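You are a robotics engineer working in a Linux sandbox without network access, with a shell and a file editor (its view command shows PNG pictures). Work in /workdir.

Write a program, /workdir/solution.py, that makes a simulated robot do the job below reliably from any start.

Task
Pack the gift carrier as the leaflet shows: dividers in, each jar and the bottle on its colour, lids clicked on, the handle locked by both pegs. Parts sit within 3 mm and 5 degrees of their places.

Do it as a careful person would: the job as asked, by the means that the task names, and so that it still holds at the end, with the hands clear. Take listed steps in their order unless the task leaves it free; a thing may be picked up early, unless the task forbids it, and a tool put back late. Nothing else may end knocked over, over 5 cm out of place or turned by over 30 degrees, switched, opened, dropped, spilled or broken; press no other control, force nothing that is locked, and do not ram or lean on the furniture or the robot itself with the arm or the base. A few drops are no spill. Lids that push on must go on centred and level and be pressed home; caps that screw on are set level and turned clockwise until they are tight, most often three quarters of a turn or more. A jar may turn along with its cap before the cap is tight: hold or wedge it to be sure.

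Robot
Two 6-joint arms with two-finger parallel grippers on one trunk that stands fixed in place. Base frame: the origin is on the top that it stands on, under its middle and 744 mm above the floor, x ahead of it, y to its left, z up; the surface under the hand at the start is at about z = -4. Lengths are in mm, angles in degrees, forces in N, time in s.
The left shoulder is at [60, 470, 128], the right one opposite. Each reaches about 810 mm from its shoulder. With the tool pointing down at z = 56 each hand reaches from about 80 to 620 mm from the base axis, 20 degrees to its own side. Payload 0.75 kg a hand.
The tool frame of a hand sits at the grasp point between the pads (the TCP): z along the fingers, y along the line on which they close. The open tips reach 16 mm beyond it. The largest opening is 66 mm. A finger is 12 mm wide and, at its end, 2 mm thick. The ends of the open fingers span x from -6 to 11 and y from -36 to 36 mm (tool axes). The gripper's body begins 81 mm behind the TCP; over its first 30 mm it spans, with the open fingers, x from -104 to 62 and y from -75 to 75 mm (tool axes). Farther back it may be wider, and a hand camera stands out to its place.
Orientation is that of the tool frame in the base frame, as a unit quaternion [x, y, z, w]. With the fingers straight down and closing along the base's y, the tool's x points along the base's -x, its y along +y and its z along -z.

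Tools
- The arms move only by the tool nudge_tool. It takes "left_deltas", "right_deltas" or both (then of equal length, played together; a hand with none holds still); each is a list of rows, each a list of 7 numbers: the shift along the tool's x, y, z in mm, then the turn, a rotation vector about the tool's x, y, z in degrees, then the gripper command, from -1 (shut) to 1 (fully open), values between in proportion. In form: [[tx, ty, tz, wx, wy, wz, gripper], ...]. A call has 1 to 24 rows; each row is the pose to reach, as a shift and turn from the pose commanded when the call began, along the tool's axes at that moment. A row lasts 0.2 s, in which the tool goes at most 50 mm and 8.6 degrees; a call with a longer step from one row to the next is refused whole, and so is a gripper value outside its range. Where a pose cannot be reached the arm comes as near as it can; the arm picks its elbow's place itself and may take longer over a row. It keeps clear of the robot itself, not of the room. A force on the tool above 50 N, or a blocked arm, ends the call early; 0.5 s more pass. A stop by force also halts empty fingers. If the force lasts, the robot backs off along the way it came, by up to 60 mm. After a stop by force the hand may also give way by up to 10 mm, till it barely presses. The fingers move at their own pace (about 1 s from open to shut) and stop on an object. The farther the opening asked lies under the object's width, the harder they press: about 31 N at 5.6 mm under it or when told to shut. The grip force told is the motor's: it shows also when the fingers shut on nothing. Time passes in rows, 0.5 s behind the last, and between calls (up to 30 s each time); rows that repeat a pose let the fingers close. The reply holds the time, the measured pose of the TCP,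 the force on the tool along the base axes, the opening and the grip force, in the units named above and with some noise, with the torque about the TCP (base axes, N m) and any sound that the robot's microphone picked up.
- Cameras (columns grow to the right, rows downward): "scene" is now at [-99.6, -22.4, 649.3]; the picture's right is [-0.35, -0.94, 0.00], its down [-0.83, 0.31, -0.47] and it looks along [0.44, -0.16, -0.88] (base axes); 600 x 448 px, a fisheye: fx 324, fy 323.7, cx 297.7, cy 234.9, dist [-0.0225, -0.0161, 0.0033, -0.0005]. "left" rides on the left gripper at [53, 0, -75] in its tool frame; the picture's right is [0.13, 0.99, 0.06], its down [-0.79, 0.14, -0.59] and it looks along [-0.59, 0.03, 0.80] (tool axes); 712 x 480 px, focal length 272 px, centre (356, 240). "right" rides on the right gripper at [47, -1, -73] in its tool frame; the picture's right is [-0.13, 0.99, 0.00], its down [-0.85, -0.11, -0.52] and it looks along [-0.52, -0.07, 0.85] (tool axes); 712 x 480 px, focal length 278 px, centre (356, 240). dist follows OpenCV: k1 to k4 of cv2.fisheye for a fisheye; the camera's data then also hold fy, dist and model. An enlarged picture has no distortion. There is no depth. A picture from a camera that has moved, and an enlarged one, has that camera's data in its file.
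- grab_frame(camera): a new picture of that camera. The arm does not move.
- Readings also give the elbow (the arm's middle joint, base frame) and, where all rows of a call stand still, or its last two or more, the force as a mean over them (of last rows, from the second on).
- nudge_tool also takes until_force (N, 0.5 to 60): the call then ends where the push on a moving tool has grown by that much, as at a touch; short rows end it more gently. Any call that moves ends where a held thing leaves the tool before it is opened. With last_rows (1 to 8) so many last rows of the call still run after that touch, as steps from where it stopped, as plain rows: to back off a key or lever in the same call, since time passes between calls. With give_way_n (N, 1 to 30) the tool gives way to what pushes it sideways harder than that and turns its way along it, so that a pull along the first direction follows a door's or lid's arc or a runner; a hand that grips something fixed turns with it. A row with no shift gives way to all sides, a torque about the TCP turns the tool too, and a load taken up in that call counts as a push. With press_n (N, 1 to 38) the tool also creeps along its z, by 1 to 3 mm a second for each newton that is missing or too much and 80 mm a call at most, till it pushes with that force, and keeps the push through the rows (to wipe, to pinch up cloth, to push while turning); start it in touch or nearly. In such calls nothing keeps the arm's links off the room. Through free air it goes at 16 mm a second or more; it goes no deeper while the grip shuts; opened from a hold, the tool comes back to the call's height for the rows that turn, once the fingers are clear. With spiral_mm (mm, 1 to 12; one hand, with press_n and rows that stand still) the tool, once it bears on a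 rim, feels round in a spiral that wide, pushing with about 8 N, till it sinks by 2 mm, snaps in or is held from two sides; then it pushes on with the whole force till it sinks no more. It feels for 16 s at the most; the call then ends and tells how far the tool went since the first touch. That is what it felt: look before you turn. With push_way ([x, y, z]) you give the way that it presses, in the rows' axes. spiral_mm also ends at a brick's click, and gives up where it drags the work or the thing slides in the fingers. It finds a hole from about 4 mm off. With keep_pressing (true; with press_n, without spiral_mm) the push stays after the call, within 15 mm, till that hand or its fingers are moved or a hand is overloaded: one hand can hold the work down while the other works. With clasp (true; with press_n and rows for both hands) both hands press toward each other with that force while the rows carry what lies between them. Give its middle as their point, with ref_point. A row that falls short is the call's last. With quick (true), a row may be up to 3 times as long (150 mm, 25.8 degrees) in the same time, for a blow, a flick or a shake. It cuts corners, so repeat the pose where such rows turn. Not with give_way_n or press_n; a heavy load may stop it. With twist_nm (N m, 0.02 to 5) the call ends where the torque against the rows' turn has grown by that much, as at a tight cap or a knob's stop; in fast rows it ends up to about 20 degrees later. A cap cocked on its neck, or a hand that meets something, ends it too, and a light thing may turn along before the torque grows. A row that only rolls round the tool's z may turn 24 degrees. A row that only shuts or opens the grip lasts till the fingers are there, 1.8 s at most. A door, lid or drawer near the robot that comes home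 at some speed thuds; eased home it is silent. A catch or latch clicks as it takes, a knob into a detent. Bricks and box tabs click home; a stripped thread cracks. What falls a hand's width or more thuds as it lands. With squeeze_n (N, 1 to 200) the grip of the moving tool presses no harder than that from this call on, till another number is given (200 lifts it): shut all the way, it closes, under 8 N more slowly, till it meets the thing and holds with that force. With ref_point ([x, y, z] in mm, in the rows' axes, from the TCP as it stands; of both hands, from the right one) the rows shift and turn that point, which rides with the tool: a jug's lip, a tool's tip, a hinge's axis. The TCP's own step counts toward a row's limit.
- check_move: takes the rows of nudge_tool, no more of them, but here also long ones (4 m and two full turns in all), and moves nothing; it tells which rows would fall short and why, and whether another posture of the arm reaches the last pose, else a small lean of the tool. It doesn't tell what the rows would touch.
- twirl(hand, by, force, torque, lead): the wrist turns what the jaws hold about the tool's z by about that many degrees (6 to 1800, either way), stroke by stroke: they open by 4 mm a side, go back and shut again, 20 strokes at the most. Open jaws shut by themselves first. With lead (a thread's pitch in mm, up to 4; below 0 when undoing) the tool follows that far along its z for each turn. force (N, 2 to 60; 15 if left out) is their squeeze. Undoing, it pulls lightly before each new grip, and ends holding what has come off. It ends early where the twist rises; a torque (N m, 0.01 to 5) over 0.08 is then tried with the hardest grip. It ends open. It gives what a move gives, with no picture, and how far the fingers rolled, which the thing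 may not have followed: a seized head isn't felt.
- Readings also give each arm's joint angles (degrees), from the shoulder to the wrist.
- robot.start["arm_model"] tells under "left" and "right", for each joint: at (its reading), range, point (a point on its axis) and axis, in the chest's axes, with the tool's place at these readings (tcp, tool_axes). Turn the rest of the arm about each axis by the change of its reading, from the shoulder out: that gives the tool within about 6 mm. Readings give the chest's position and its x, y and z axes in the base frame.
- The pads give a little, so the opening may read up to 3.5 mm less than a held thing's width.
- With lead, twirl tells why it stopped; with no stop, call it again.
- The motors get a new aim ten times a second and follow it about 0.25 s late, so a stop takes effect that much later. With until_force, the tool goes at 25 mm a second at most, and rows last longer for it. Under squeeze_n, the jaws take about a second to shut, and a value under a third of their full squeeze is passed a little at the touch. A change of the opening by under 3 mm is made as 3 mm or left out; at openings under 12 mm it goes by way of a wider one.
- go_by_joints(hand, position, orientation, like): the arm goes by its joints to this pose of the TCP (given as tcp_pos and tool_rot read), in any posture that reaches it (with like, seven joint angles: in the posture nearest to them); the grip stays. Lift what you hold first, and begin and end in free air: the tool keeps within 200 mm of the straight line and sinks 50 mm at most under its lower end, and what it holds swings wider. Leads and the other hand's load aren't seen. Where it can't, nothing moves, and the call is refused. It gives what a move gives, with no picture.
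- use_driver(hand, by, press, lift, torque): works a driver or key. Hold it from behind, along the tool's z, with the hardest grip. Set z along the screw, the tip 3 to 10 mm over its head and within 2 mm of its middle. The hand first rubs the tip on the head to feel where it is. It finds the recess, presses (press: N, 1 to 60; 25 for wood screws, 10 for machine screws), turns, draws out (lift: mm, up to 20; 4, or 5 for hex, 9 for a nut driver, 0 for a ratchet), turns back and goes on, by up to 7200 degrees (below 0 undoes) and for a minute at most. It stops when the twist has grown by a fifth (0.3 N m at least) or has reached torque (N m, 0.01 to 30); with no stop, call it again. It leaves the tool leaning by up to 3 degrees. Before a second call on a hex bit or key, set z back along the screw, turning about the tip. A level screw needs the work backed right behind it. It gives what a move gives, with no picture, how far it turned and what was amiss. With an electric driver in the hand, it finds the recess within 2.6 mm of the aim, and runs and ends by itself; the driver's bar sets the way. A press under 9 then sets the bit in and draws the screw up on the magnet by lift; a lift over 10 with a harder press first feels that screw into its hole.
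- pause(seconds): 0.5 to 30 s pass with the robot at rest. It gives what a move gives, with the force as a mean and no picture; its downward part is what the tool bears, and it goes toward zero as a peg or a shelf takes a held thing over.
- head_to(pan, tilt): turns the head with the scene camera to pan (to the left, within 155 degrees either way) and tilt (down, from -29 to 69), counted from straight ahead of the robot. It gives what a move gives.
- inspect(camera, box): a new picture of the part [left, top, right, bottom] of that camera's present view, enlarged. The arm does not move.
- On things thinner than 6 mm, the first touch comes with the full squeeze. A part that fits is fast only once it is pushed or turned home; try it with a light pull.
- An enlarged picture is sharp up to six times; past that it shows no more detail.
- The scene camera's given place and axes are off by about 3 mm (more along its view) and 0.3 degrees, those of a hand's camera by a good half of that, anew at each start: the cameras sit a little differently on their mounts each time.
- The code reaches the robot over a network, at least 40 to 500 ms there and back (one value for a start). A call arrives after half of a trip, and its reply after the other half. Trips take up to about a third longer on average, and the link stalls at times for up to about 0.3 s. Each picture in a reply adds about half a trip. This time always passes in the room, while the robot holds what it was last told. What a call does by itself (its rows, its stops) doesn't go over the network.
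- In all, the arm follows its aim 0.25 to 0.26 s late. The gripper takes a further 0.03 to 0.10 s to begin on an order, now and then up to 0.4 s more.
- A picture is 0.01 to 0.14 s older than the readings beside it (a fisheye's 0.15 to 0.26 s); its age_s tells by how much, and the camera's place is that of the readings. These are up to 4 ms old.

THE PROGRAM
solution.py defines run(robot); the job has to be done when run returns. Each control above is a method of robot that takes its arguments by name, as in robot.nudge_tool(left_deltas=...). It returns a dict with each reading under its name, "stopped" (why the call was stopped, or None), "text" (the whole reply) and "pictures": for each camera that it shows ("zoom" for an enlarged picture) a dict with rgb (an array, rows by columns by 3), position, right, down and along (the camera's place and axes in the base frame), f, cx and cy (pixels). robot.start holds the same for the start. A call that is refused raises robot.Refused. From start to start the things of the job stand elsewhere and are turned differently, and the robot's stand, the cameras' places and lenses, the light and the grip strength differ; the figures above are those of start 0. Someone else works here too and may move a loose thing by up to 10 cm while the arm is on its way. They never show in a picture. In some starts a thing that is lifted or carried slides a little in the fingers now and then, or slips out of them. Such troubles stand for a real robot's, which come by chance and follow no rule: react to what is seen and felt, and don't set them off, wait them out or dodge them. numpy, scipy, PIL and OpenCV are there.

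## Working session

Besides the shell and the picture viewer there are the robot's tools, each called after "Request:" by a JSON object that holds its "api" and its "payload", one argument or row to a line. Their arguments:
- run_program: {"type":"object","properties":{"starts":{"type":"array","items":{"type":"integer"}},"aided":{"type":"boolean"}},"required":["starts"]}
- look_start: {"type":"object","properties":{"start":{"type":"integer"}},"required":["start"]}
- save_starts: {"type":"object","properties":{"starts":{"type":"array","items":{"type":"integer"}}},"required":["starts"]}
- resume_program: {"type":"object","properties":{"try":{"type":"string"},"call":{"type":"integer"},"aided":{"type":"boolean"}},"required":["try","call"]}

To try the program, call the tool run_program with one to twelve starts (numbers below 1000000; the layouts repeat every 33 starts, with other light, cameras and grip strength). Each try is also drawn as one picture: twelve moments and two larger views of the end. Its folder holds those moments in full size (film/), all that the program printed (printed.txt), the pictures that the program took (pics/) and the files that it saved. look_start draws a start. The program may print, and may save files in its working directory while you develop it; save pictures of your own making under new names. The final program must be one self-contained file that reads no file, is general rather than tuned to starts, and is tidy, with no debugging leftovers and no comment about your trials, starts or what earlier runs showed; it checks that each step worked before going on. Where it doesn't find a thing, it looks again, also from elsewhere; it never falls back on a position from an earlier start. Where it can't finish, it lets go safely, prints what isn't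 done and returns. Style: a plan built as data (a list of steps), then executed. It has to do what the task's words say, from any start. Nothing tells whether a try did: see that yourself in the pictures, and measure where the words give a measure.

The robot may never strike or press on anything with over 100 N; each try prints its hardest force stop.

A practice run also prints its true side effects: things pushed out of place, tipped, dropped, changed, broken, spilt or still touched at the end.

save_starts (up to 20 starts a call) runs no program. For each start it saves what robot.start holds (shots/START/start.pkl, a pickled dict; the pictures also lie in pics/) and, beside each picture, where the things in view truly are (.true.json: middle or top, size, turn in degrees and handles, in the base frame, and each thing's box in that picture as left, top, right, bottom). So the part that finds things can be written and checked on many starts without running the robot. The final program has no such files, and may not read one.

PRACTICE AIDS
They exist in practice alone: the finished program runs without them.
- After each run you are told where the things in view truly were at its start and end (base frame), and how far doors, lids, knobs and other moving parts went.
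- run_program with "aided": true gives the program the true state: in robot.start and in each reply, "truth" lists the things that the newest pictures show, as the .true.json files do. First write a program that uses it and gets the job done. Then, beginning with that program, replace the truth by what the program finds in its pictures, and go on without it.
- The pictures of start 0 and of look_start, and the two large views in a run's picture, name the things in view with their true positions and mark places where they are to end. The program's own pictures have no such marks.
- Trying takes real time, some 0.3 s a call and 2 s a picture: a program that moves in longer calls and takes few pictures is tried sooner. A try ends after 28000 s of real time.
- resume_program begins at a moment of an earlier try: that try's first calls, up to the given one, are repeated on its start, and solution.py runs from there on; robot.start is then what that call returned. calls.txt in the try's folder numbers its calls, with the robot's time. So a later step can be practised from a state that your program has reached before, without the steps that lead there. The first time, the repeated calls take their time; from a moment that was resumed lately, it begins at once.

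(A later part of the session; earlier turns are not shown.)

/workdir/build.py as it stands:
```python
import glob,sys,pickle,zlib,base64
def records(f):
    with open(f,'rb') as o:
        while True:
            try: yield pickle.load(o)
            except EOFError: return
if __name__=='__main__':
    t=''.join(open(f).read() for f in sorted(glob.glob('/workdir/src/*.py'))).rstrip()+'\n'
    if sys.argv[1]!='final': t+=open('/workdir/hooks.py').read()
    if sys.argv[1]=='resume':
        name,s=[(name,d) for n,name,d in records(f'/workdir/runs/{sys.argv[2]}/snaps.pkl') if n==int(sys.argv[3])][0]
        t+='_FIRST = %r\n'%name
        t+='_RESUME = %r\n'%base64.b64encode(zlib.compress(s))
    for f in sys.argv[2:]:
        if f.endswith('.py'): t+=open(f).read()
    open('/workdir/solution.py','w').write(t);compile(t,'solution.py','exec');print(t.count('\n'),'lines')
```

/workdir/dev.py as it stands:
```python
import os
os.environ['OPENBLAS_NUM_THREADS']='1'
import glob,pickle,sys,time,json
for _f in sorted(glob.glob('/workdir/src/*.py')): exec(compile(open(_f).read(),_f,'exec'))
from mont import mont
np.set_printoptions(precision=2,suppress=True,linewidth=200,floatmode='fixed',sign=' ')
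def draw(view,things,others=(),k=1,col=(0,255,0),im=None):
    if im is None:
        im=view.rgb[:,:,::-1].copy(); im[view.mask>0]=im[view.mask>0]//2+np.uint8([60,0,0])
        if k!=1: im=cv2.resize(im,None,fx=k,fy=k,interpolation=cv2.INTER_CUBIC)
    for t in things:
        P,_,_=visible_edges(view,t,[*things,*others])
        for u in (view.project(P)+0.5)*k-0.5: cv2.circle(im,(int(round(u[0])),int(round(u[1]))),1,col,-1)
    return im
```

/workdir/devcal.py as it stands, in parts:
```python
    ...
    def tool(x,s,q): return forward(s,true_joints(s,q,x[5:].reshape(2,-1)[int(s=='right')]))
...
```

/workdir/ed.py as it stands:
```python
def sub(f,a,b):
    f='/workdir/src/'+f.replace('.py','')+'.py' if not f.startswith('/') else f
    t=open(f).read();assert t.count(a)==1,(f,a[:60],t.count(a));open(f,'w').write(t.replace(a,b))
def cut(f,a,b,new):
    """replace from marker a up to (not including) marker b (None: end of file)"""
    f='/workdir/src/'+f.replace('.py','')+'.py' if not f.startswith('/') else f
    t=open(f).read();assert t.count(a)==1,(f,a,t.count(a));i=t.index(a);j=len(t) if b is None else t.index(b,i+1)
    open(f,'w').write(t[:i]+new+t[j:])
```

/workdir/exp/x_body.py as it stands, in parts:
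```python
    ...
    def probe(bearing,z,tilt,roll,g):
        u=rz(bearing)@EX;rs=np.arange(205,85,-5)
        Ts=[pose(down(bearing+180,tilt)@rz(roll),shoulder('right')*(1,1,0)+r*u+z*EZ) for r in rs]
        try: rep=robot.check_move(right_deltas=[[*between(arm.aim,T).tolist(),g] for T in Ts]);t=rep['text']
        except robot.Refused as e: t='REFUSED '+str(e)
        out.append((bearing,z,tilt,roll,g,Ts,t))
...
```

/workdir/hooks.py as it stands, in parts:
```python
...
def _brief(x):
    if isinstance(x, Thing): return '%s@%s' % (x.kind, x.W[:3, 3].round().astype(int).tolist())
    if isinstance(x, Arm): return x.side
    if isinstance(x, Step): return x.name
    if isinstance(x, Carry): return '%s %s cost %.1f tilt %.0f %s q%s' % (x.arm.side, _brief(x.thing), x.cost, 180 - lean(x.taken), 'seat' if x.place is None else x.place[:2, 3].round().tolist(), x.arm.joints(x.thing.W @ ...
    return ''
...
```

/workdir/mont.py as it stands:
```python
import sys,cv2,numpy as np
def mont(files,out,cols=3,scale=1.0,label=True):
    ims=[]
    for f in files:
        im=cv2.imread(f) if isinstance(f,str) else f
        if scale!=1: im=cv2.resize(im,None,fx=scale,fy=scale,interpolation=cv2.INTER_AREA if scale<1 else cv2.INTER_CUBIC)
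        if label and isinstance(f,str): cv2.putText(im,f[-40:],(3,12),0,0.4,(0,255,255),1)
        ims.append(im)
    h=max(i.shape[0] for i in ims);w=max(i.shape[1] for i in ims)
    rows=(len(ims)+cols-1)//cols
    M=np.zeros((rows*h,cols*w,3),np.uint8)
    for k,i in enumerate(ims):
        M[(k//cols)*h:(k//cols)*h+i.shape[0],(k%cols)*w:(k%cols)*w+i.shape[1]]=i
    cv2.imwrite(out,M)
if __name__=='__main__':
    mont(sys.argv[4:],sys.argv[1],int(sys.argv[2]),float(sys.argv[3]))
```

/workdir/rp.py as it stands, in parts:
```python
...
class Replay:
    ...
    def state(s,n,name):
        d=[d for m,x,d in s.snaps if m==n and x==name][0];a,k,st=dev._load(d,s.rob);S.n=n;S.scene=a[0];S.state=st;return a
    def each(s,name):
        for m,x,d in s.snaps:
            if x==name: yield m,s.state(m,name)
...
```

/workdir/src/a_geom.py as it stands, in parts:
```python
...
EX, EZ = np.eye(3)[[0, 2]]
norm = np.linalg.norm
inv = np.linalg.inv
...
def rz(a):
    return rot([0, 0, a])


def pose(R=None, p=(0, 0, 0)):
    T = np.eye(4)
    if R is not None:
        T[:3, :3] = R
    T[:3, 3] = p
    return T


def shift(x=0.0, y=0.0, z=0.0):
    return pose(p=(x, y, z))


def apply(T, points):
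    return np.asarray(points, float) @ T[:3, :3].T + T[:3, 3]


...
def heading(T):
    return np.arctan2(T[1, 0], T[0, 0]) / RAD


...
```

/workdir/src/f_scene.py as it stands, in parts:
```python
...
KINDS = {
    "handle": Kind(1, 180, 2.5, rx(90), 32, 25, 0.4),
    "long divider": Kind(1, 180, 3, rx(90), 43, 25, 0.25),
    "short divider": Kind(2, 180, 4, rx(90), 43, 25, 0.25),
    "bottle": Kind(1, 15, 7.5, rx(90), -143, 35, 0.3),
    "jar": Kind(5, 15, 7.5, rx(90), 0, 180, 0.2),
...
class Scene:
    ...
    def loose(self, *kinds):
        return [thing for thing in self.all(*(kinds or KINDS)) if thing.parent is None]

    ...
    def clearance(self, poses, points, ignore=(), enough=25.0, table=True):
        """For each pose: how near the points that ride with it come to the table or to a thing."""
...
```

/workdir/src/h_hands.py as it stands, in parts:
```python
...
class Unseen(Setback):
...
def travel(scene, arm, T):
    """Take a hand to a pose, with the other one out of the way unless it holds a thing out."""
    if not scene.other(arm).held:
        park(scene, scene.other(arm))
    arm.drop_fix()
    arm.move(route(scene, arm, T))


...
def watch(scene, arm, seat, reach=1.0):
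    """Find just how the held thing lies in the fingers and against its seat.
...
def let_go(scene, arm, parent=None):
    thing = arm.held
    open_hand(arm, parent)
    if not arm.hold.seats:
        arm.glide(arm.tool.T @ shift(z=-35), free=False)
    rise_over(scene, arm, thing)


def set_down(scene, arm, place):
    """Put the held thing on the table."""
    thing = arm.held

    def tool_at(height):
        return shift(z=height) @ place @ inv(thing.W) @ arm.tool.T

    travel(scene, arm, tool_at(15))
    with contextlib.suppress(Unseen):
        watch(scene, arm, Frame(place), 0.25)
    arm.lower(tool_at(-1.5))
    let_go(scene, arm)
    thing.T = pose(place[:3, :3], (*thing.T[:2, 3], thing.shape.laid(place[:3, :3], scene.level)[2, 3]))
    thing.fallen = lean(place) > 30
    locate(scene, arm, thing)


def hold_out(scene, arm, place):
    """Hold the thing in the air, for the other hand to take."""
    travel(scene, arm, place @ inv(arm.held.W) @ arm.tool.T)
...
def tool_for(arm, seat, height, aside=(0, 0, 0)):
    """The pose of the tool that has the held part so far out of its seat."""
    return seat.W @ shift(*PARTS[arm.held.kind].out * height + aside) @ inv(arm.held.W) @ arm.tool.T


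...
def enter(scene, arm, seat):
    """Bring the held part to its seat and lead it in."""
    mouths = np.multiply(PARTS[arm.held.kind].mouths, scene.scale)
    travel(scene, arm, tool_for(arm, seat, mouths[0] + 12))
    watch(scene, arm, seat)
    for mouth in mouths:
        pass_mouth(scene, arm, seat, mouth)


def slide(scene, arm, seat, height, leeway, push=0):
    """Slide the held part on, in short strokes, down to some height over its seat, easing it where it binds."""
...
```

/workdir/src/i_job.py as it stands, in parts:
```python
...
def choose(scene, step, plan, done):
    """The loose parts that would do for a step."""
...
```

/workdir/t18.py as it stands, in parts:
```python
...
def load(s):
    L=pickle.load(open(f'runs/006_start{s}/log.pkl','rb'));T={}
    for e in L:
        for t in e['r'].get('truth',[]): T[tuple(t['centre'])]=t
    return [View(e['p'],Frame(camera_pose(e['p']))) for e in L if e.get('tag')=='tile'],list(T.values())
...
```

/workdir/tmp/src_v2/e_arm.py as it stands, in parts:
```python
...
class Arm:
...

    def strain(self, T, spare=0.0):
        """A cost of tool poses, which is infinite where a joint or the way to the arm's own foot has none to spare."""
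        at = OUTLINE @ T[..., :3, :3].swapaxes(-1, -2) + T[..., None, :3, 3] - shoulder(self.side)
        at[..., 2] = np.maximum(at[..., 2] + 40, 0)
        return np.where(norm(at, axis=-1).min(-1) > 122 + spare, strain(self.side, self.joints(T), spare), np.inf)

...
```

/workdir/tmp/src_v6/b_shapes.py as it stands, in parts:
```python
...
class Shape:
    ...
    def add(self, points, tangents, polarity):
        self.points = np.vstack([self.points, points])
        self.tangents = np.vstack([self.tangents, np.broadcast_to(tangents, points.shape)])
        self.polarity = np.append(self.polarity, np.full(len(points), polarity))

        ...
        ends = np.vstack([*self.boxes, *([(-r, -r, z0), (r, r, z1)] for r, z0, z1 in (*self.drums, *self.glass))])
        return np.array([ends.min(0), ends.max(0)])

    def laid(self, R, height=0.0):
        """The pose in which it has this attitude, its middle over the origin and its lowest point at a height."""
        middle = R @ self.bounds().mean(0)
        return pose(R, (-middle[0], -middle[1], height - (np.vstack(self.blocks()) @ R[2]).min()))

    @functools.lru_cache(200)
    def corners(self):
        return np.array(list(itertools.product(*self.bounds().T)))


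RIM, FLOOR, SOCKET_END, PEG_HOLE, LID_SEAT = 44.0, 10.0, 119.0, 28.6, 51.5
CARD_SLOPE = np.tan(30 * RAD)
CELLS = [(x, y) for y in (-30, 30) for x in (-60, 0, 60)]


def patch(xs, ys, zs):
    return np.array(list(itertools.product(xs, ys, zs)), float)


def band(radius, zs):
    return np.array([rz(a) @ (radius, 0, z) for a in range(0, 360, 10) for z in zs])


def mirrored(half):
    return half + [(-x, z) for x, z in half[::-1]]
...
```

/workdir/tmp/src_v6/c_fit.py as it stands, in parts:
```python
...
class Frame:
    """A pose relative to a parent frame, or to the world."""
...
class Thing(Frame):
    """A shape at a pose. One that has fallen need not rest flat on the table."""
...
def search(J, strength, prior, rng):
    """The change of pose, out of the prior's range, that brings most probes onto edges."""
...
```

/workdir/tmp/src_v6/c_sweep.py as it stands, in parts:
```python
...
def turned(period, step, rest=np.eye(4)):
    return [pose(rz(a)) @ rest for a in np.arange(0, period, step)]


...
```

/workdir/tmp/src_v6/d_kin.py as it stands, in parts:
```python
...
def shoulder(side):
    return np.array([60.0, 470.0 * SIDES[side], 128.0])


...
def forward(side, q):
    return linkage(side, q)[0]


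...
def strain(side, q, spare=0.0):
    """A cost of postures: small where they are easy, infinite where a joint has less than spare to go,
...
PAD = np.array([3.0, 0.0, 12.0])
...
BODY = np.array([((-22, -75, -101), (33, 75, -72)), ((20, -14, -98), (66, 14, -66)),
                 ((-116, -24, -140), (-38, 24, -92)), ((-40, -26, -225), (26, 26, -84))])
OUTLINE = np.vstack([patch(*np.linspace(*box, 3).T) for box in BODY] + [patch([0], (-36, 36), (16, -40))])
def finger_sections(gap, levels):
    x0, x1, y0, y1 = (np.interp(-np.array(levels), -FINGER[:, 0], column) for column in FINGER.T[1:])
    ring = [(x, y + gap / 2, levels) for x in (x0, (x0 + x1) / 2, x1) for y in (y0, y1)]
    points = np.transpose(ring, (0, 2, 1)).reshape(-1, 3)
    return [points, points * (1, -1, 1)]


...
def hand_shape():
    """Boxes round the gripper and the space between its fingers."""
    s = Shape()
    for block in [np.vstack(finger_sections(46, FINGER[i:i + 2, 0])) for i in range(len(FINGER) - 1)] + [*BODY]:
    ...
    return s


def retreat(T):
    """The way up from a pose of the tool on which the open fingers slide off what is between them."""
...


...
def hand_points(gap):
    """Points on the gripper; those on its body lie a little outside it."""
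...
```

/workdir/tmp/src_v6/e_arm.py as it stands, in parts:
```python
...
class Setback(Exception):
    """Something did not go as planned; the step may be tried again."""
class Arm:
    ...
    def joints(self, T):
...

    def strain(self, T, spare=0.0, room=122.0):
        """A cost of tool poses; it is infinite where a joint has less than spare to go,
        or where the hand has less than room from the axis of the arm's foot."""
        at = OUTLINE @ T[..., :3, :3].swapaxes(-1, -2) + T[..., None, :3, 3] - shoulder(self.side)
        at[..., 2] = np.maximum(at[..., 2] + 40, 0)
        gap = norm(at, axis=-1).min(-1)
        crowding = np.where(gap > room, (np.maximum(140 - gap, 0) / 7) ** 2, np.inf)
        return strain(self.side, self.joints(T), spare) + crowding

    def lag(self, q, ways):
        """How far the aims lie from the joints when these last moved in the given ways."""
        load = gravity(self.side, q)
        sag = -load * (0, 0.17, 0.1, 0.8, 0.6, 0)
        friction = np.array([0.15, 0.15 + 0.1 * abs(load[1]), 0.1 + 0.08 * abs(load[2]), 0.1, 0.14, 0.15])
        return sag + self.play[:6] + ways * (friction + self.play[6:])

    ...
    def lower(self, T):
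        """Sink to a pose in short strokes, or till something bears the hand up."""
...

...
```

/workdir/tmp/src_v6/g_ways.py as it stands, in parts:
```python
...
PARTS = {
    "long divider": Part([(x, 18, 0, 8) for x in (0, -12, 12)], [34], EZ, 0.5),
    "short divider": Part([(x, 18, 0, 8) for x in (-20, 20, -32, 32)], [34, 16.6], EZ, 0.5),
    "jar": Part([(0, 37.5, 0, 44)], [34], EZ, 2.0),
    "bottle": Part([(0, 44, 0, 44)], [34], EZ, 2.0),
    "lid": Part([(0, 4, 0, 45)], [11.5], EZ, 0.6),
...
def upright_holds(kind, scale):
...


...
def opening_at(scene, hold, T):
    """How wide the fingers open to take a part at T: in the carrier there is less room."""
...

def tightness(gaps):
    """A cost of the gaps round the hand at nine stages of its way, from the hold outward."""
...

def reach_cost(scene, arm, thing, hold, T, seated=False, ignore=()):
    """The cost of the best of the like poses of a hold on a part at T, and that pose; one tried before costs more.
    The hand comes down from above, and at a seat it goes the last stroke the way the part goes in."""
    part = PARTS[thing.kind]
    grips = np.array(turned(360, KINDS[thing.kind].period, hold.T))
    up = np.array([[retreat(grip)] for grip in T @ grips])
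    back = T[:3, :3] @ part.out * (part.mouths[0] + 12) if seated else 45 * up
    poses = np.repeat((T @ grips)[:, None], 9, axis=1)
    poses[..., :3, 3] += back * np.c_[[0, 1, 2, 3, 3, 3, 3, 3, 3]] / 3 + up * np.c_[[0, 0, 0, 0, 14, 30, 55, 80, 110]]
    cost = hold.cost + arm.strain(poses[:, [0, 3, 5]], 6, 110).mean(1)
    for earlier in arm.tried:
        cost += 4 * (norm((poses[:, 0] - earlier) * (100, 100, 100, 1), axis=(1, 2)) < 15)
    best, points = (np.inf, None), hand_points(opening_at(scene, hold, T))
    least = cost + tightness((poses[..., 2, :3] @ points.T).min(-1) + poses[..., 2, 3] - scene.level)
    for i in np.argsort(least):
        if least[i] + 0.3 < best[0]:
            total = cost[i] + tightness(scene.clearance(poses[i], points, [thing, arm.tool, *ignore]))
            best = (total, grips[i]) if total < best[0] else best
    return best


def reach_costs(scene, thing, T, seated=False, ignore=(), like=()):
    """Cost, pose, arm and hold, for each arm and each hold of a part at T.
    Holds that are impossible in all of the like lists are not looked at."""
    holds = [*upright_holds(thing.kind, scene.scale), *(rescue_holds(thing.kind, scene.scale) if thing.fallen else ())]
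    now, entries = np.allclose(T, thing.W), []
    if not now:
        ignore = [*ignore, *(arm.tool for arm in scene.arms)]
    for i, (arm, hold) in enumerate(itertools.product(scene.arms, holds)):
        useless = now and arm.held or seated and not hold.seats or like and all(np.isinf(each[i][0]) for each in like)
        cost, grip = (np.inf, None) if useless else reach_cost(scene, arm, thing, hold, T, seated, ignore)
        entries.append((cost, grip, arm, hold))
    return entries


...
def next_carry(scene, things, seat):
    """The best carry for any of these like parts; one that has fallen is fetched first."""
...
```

```bash
cd /workdir && cat > t76.py <<'EOF'
from rp import *
r=Replay('044_start23');scene,step,plan,done=r.state(612,'perform')
thing=scene.loose('peg')[0];arm=scene.arms[1];T=thing.W;print(T[:3,3],heading(T),arm.offsets)
for hold in upright_holds('peg',scene.scale):
    G=T@hold.T;q=arm.joints(G);pts=hand_points(opening_at(scene,hold,T))
    rs=[]
    for h in (0,20,40,60):
        Rd=forward('right',arm.joints(shift(z=h)@G));at=apply(Rd,pts)-shoulder('right')*(1,1,0)
        k=(at[:,2]>15)&(at[:,2]<92);rs.append(np.hypot(*at[k,:2].T).min())
    if min(rs)>105: print('w%.0f'%hold.width,'dir',(G[:3,2]).round(2),'r',np.round(rs),'strain %.1f'%strain('right',q,6),'%.1f'%arm.strain(G,6,110),'clear',scene.clearance([shift(z=h)@G for h in (0,20,40,60)],pts,[thing],table=False).round(),'cost %.1f'%reach_cost(scene,arm,thing,hold,T)[0],q.round())
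EOF
./py t76.py
```

```text
[ 127.02 -352.30   -8.92] 113.11950869354756 [-0.16 -0.30 -0.14  1.84 -2.36 -0.71]
w16 dir [ 0.29 -0.68 -0.67] r [ 108.00  108.00  110.00  110.00] strain 0.1 inf clear [ 14.00  18.00  24.00  25.00] cost inf [ 88.00  12.00 142.00 -21.00  75.00 -10.00]
w16 dir [ 0.29 -0.68 -0.67] r [ 109.00  109.00  109.00  109.00] strain inf inf clear [ 14.00  18.00  24.00  25.00] cost inf [ 88.00  11.00 143.00 -21.00  75.00 169.00]
w38 dir [-0.68 -0.29 -0.67] r [ 110.00  105.00  105.00  105.00] strain inf inf clear [ 25.00  25.00  25.00  25.00] cost inf [  40.00   14.00  137.00   11.00   79.00 -171.00]
w38 dir [-0.68 -0.29 -0.67] r [ 111.00  105.00  105.00  106.00] strain 0.0 11.5 clear [ 25.00  25.00  25.00  25.00] cost inf [  40.00   15.00  137.00   11.00   78.00    9.00]
```

```bash
cd /workdir && cat > t77.py <<'EOF'
from dev import *
import pickle,re,collections
out=pickle.load(open('runs/045_start23/probe.pkl','rb'))
tab=collections.defaultdict(list)
for b,z,tilt,roll,g,Ts,t in out:
    m=re.search(r"\(row (\d+): ([^;]*); short by ([\d.]+) mm",t)
    if b>120 or not m: continue
    T=shift(*rz(b)@EX*float(m[3]))@Ts[int(m[1])-1];pts=hand_points((g+1)*33)
    at=apply(T,pts)-shoulder('right')*(1,1,0);k=(at[:,2]>15)&(at[:,2]<100);d=np.hypot(*at[k,:2].T);i=d.argmin()
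    tab[(round(g,1),tilt,roll,z)].append('%4d'%d[i]+(' z%d'%at[k][i,2] if b==120 else ''))
for k in sorted(tab): print(k,*tab[k])
EOF
./py t77.py
```

```text
(-0.4, 0, 90, 10)  107  112  115  113  108  101  108  112  112 z79
(-0.4, 0, 90, 60)  102  105  107  108  104   97  103  106  106 z98
(-0.4, 0, 180, 10)   95   98  102  101   96   90   98  102  102 z73
(-0.4, 0, 180, 60)  101  104  104  104  102   96  101  103  103 z98
(-0.4, 0, 180, 110)   86 z94
(-0.4, 30, 90, 10)  109  113  116  116  111  104  110  113  113 z16
(-0.4, 30, 180, 10)   87   91   92   92   89   83   87   90   90 z99
(-0.4, 30, 180, 50)  113  117  119  118  115  107  112  116  117 z40
(-0.4, 30, 180, 90)  113  117  119  118  115  107  112  116  116 z80
(1.0, 30, 90, 10)  108  113  116  116  111  103  109  113  113 z20
(1.0, 30, 180, 10)   86   87   85   87   87   82   84   84   83 z99
(1.0, 30, 180, 50)  117  119  117  118  118  113  115  116  115 z40
(1.0, 30, 180, 90)  117  119  117  118  118  113  115  115  115 z80
```

```bash
cd /workdir && cat > t78.py <<'EOF'
# plan of every 'perform' snapshot: t78.py OUT RUN...
from rp import *
import time
out=open(sys.argv[1],'w');t0=time.process_time()
for run in sys.argv[2:]:
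    r=Replay(run);seen=set()
    for n,(scene,step,plan,done) in r.each('perform'):
        if step.name in seen or any(a.held for a in scene.arms): continue
        seen.add(step.name)
        for a in scene.arms: a.hand=Thing('hand',hand_shape(),np.eye(4),a.tool)
        seat=Frame(step.seat, done[step.on] if step.on else scene.carrier)
        try: s=dev._brief(next_carry(scene,choose(scene,step,plan,done),seat.W))
        except Setback as e: s='cost 999 '+str(e)
        print(run,n,step.name,'|',s,file=out,flush=True)
print('cpu',time.process_time()-t0)
EOF
ls tmp/plan_old_a.txt 2>/dev/null || { ./py t78.py tmp/plan_old_a.txt $(ls runs | grep "^041_\|^044_start2[35]") & ./py t78.py tmp/plan_old_b.txt $(ls runs | grep "^042_\|^044_start2[67]"); wait; }; wc -l tmp/plan_old_*.txt
```

```text
cpu 249.784324401
cpu 250.32670141100002
  204 tmp/plan_old_a.txt
  204 tmp/plan_old_b.txt
  408 total
```

```bash
cd /workdir && cat > e73.py <<'EOF'
from ed import *
cut('d_kin','@functools.lru_cache(200)\ndef hand_points',None,'''@functools.lru_cache(200)
def hand_points(gap):
    """Points on the gripper; those on its body lie a little outside it."""
    points = finger_sections(gap, np.array([16, 10, 3, -5, -14, -25, -38, -52, -66.0]))
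    for low, high in BODY[:3] + [[-3], [3]]:
        xs, ys, zs = (np.linspace(a, b, int((b - a) / 18) + 2) for a, b in zip(low, high))
        points += [patch(xs, ys, zs[-1:]), patch(xs[[0, -1]], ys, zs[:-1]), patch(xs[1:-1], ys[[0, -1]], zs[:-1])]
    return np.vstack(points + [patch((-45, 0, 45), (-35, 0, 35), (-135, -170, -205, -240))])


def crowding(side, T, points, room):
    """A cost of tool poses that bring these points near the arm's foot; it is infinite within room of its axis."""
    at = points @ T[..., :3, :3].swapaxes(-1, -2) + T[..., None, :3, 3] - shoulder(side)
    at[..., 2] = np.maximum(at[..., 2] + 40, 0)
    gap = norm(at, axis=-1).min(-1)
    return np.where(gap > room, (np.maximum(140 - gap, 0) / 7) ** 2, np.inf)


''')
cut('e_arm','    def strain(self, T, spare=0.0, room=122.0):','    def lag(self','''    def strain(self, T, spare=0.0):
        """A cost of tool poses, for the joints and for the room beside the arm's foot."""
        return strain(self.side, self.joints(T), spare) + crowding(self.side, T, OUTLINE, 122)

''')
cut('g_ways','def reach_cost(scene','def reach_costs(','''def like_grips(thing, hold, T):
    """The like poses of a hold on a part at T, and their costs.
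    A peg that lies flat may be taken askew by its head, since the pads square it up."""
    if thing.kind != "peg" or hold.width > 20 or thing.fallen or not np.allclose(T, thing.W):
        return np.array(turned(360, KINDS[thing.kind].period, hold.T)), hold.cost
    skews, pads = np.linspace(-28, 28, 5), shift(*apply(hold.T, PAD))
    return np.array([pads @ pose(rz(skew)) @ inv(pads) @ hold.T for skew in skews]), hold.cost + abs(skews) / 7


def reach_cost(scene, arm, thing, hold, T, seated=False, ignore=()):
    """The cost of the best of the like poses of a hold on a part at T, and that pose; one tried before costs more.
    The hand comes down from above, and at a seat it goes the last stroke the way the part goes in."""
    part, (grips, cost) = PARTS[thing.kind], like_grips(thing, hold, T)
    up = np.array([[retreat(grip)] for grip in T @ grips])
    back = T[:3, :3] @ part.out * (part.mouths[0] + 12) if seated else 45 * up
    poses = np.repeat((T @ grips)[:, None], 9, axis=1)
    poses[..., :3, 3] += back * np.c_[[0, 1, 2, 3, 3, 3, 3, 3, 3]] / 3 + up * np.c_[[0, 0, 0, 0, 14, 30, 55, 80, 110]]
    joints = arm.joints(poses[:, [0, 3, 5]])
    cost = cost + strain(arm.side, joints, 6).mean(1)
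    for earlier in arm.tried:
        cost += 4 * (norm((poses[:, 0] - earlier) * (100, 100, 100, 1), axis=(1, 2)) < 15)
    best, points = (np.inf, None), hand_points(opening_at(scene, hold, T))
    least = cost + tightness((poses[..., 2, :3] @ points.T).min(-1) + poses[..., 2, 3] - scene.level)
    for i in np.argsort(least):
        if least[i] + 0.3 < best[0]:
            as_read = np.array([forward(arm.side, q) for q in joints[i]])
            total = (cost[i] + crowding(arm.side, as_read, points, 104).mean()
                     + tightness(scene.clearance(poses[i], points, [thing, arm.tool, *ignore])))
            best = (total, grips[i]) if total < best[0] else best
    return best


''')
sub('h_hands','''    travel(scene, arm, tool_at(15))
    with contextlib.suppress(Unseen):
        watch(scene, arm, Frame(place), 0.25)
    arm.lower(tool_at(-1.5))
    let_go(scene, arm)
''','''    travel(scene, arm, tool_at(15))
    leeway = np.inf
    with contextlib.suppress(Unseen):
        watch(scene, arm, Frame(place), 0.25)
        leeway = 12
    goal = tool_at(-1.5)
    arm.lower(goal)
    if arm.tool.T[2, 3] > goal[2, 3] + leeway:
        arm.tried.append(goal)
        raise Setback(f"something holds the {arm.side} hand up")
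    let_go(scene, arm)
''')
sub('h_hands','''    watch(scene, arm, seat)
    for mouth in mouths:
''','''    watch(scene, arm, seat)
    way = [tool_for(arm, seat, height) for height in (mouths[0], 5)]
    if scene.clearance(way, hand_points(arm.gap), [arm.tool]).min() < -2.5:
        raise Setback(f"the {arm.held.kind} has shifted too far in the fingers")
    for mouth in mouths:
''')
EOF
grep -q like_grips src/g_ways.py || python3 e73.py; ./py lint.py; { ./py t78.py tmp/plan_new_a.txt $(ls runs | grep "^041_\|^044_start2[35]") & ./py t78.py tmp/plan_new_b.txt $(ls runs | grep "^042_\|^044_start2[67]"); wait; }
cat > t79.py <<'EOF'
import re
def load(k): return dict(l.strip().split(' | ') for x in 'ab' for l in open(f'tmp/plan_{k}_{x}.txt'))
o,n=load('old'),load('new');c=lambda s:float(re.search(r'cost (\S+)',s)[1])
for k in o:
    if abs(c(o[k])-c(n[k]))>1.5 or c(n[k])>20: print(k,'\n    ',o[k],'\n    ',n[k])
EOF
python3 t79.py
```

```text
cpu 353.247566366
cpu 357.272411626
041_start71 50 long divider 
     left handle@[375, 230, -9] cost 24.1 tilt 0 [480.0, 390.0] q[-36, 10, 97, -2, 74, 55] 
     left handle@[375, 230, -9] cost 24.1 tilt 0 [480.0, 390.0] q[-36, 10, 97, -2, 74, 55]
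044_start23 612 peg 2 
     right peg@[127, -352, -9] cost 30.1 tilt 33 [150.0, -0.0] q[43, 3, 144, 10, 68, 13] 
     right peg@[127, -352, -9] cost 40.5 tilt 40 [150.0, 0.0] q[79, 7, 143, -16, 72, -10]
044_start25 618 peg 2 
     left peg@[-41, 333, -8] cost 20.8 tilt 24 [120.0, -90.0] q[-119, 0, 142, -6, 62, -11] 
     cost 999 no hand can take the peg to its place
042_start76 475 lid 5 
     right lid@[190, -466, -10] cost 10.1 tilt 40 seat q[0, 9, 138, 1, 73, -1] 
     right lid@[190, -466, -10] cost 14.2 tilt 40 seat q[0, 9, 138, 1, 73, -1]
042_start77 49 long divider 
     left handle@[439, 201, -10] cost 25.0 tilt 0 [60.0, 180.0] q[-36, 23, 80, 0, 77, 72] 
     left handle@[439, 201, -10] cost 25.0 tilt 0 [60.0, 180.0] q[-36, 23, 80, 0, 77, 72]
042_start79 49 long divider 
     left handle@[388, 208, -3] cost 23.9 tilt 0 [480.0, 390.0] q[-40, 14, 91, 1, 75, 61] 
     left handle@[388, 208, -3] cost 23.9 tilt 0 [480.0, 390.0] q[-40, 14, 91, 1, 75, 61]
042_start79 625 peg 2 
     left peg@[166, 389, -4] cost 15.8 tilt 33 seat q[-21, 3, 141, -9, 69, -12] 
     left peg@[166, 389, -4] cost 18.0 tilt 33 seat q[-27, 4, 140, -5, 70, -7]
042_start83 457 lid 5 
     right lid@[81, -337, -9] cost 8.6 tilt 40 seat q[78, 10, 138, 2, 73, 1] 
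     right lid@[81, -337, -9] cost 13.6 tilt 40 seat q[78, 10, 138, 2, 73, 1]
042_start85 628 peg 2 
     left peg@[43, 314, -7] cost 20.2 tilt 33 [90.0, 120.0] q[-84, 5, 138, -11, 69, -9] 
     left peg@[43, 314, -7] cost 20.2 tilt 33 [90.0, 120.0] q[-84, 5, 138, -11, 69, -9]
044_start27 471 lid 5 
     right lid@[59, -338, -1] cost 10.9 tilt 33 seat q[90, 2, 142, 0, 69, 0] 
     right lid@[59, -338, -1] cost 14.4 tilt 33 seat q[90, 2, 142, 0, 69, 0]
044_start27 589 peg 2 
     left peg@[62, -182, -2] cost 19.0 tilt 40 seat q[-102, 60, 40, 40, 68, -78] 
     left peg@[62, -182, -2] cost 14.5 tilt 24 seat q[-95, 54, 45, 15, 60, -37]
```

```bash
cd /workdir && ls && wc -l src/*.py && cat e73.py | head -150
```

```text
build.py
chk.py
dev.py
devcal.py
drops.py
e61.py
e62.py
e63.py
e64.py
e65.py
e66.py
e67.py
e68.py
e69.py
e70.py
e71.py
e72.py
e73.py
ed.py
exp
hooks.py
kin.py
lg.py
lint.py
mont.py
off.py
pics
pics.py
plot.py
py
refine.py
rp.py
runs
shots
solution.py
src
stack.py
start0
stats.py
stop.py
t1.py
t10.py
t11.py
t12.py
t13.py
t14.py
t15.py
t16.py
t17.py
t18.py
t19.py
t2.py
t20.py
t21.py
t22.py
t23.py
t24.py
t25.py
t26.py
t27.py
t28.py
t29.py
t3.py
t30.py
t31.py
t32.py
t33.py
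t34.py
t35.py
t36.py
t37.py
t38.py
t39.py
t4.py
t40.py
t41.py
t42.py
t43.py
t44.py
t45.py
t46.py
t47.py
t48.py
t49.py
t5.py
t50.py
t51.py
t6.py
t60.py
t61.py
t62.py
t63.py
t64.py
t65.py
t66.py
t67.py
t68.py
t69.py
t7.py
t70.py
t71.py
t72.py
t73.py
t74.py
t75.py
t76.py
t77.py
t78.py
t79.py
t8.py
t9.py
tmp
tr.py
tru.py
until.py
util.py
   107 src/a_geom.py
   306 src/b_shapes.py
   219 src/c_fit.py
   153 src/c_sweep.py
   128 src/d_kin.py
   172 src/e_arm.py
   396 src/f_scene.py
   296 src/g_ways.py
   421 src/h_hands.py
   212 src/i_job.py
  2410 total
from ed import *
cut('d_kin','@functools.lru_cache(200)\ndef hand_points',None,'''@functools.lru_cache(200)
def hand_points(gap):
    """Points on the gripper; those on its body lie a little outside it."""
    points = finger_sections(gap, np.array([16, 10, 3, -5, -14, -25, -38, -52, -66.0]))
    for low, high in BODY[:3] + [[-3], [3]]:
        xs, ys, zs = (np.linspace(a, b, int((b - a) / 18) + 2) for a, b in zip(low, high))
        points += [patch(xs, ys, zs[-1:]), patch(xs[[0, -1]], ys, zs[:-1]), patch(xs[1:-1], ys[[0, -1]], zs[:-1])]
    return np.vstack(points + [patch((-45, 0, 45), (-35, 0, 35), (-135, -170, -205, -240))])


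def crowding(side, T, points, room):
    """A cost of tool poses that bring these points near the arm's foot; it is infinite within room of its axis."""
    at = points @ T[..., :3, :3].swapaxes(-1, -2) + T[..., None, :3, 3] - shoulder(side)
    at[..., 2] = np.maximum(at[..., 2] + 40, 0)
    gap = norm(at, axis=-1).min(-1)
    return np.where(gap > room, (np.maximum(140 - gap, 0) / 7) ** 2, np.inf)


''')
cut('e_arm','    def strain(self, T, spare=0.0, room=122.0):','    def lag(self','''    def strain(self, T, spare=0.0):
        """A cost of tool poses, for the joints and for the room beside the arm's foot."""
        return strain(self.side, self.joints(T), spare) + crowding(self.side, T, OUTLINE, 122)

''')
cut('g_ways','def reach_cost(scene','def reach_costs(','''def like_grips(thing, hold, T):
    """The like poses of a hold on a part at T, and their costs.
    A peg that lies flat may be taken askew by its head, since the pads square it up."""
    if thing.kind != "peg" or hold.width > 20 or thing.fallen or not np.allclose(T, thing.W):
        return np.array(turned(360, KINDS[thing.kind].period, hold.T)), hold.cost
    skews, pads = np.linspace(-28, 28, 5), shift(*apply(hold.T, PAD))
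    return np.array([pads @ pose(rz(skew)) @ inv(pads) @ hold.T for skew in skews]), hold.cost + abs(skews) / 7


def reach_cost(scene, arm, thing, hold, T, seated=False, ignore=()):
    """The cost of the best of the like poses of a hold on a part at T, and that pose; one tried before costs more.
    The hand comes down from above, and at a seat it goes the last stroke the way the part goes in."""
    part, (grips, cost) = PARTS[thing.kind], like_grips(thing, hold, T)
    up = np.array([[retreat(grip)] for grip in T @ grips])
    back = T[:3, :3] @ part.out * (part.mouths[0] + 12) if seated else 45 * up
    poses = np.repeat((T @ grips)[:, None], 9, axis=1)
    poses[..., :3, 3] += back * np.c_[[0, 1, 2, 3, 3, 3, 3, 3, 3]] / 3 + up * np.c_[[0, 0, 0, 0, 14, 30, 55, 80, 110]]
    joints = arm.joints(poses[:, [0, 3, 5]])
    cost = cost + strain(arm.side, joints, 6).mean(1)
    for earlier in arm.tried:
        cost += 4 * (norm((poses[:, 0] - earlier) * (100, 100, 100, 1), axis=(1, 2)) < 15)
    best, points = (np.inf, None), hand_points(opening_at(scene, hold, T))
    least = cost + tightness((poses[..., 2, :3] @ points.T).min(-1) + poses[..., 2, 3] - scene.level)
    for i in np.argsort(least):
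        if least[i] + 0.3 < best[0]:
            as_read = np.array([forward(arm.side, q) for q in joints[i]])
            total = (cost[i] + crowding(arm.side, as_read, points, 104).mean()
                     + tightness(scene.clearance(poses[i], points, [thing, arm.tool, *ignore])))
            best = (total, grips[i]) if total < best[0] else best
    return best


''')
sub('h_hands','''    travel(scene, arm, tool_at(15))
    with contextlib.suppress(Unseen):
        watch(scene, arm, Frame(place), 0.25)
    arm.lower(tool_at(-1.5))
    let_go(scene, arm)
''','''    travel(scene, arm, tool_at(15))
    leeway = np.inf
    with contextlib.suppress(Unseen):
        watch(scene, arm, Frame(place), 0.25)
        leeway = 12
    goal = tool_at(-1.5)
    arm.lower(goal)
    if arm.tool.T[2, 3] > goal[2, 3] + leeway:
        arm.tried.append(goal)
        raise Setback(f"something holds the {arm.side} hand up")
    let_go(scene, arm)
''')
sub('h_hands','''    watch(scene, arm, seat)
    for mouth in mouths:
''','''    watch(scene, arm, seat)
    way = [tool_for(arm, seat, height) for height in (mouths[0], 5)]
    if scene.clearance(way, hand_points(arm.gap), [arm.tool]).min() < -2.5:
        raise Setback(f"the {arm.held.kind} has shifted too far in the fingers")
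    for mouth in mouths:
''')
```

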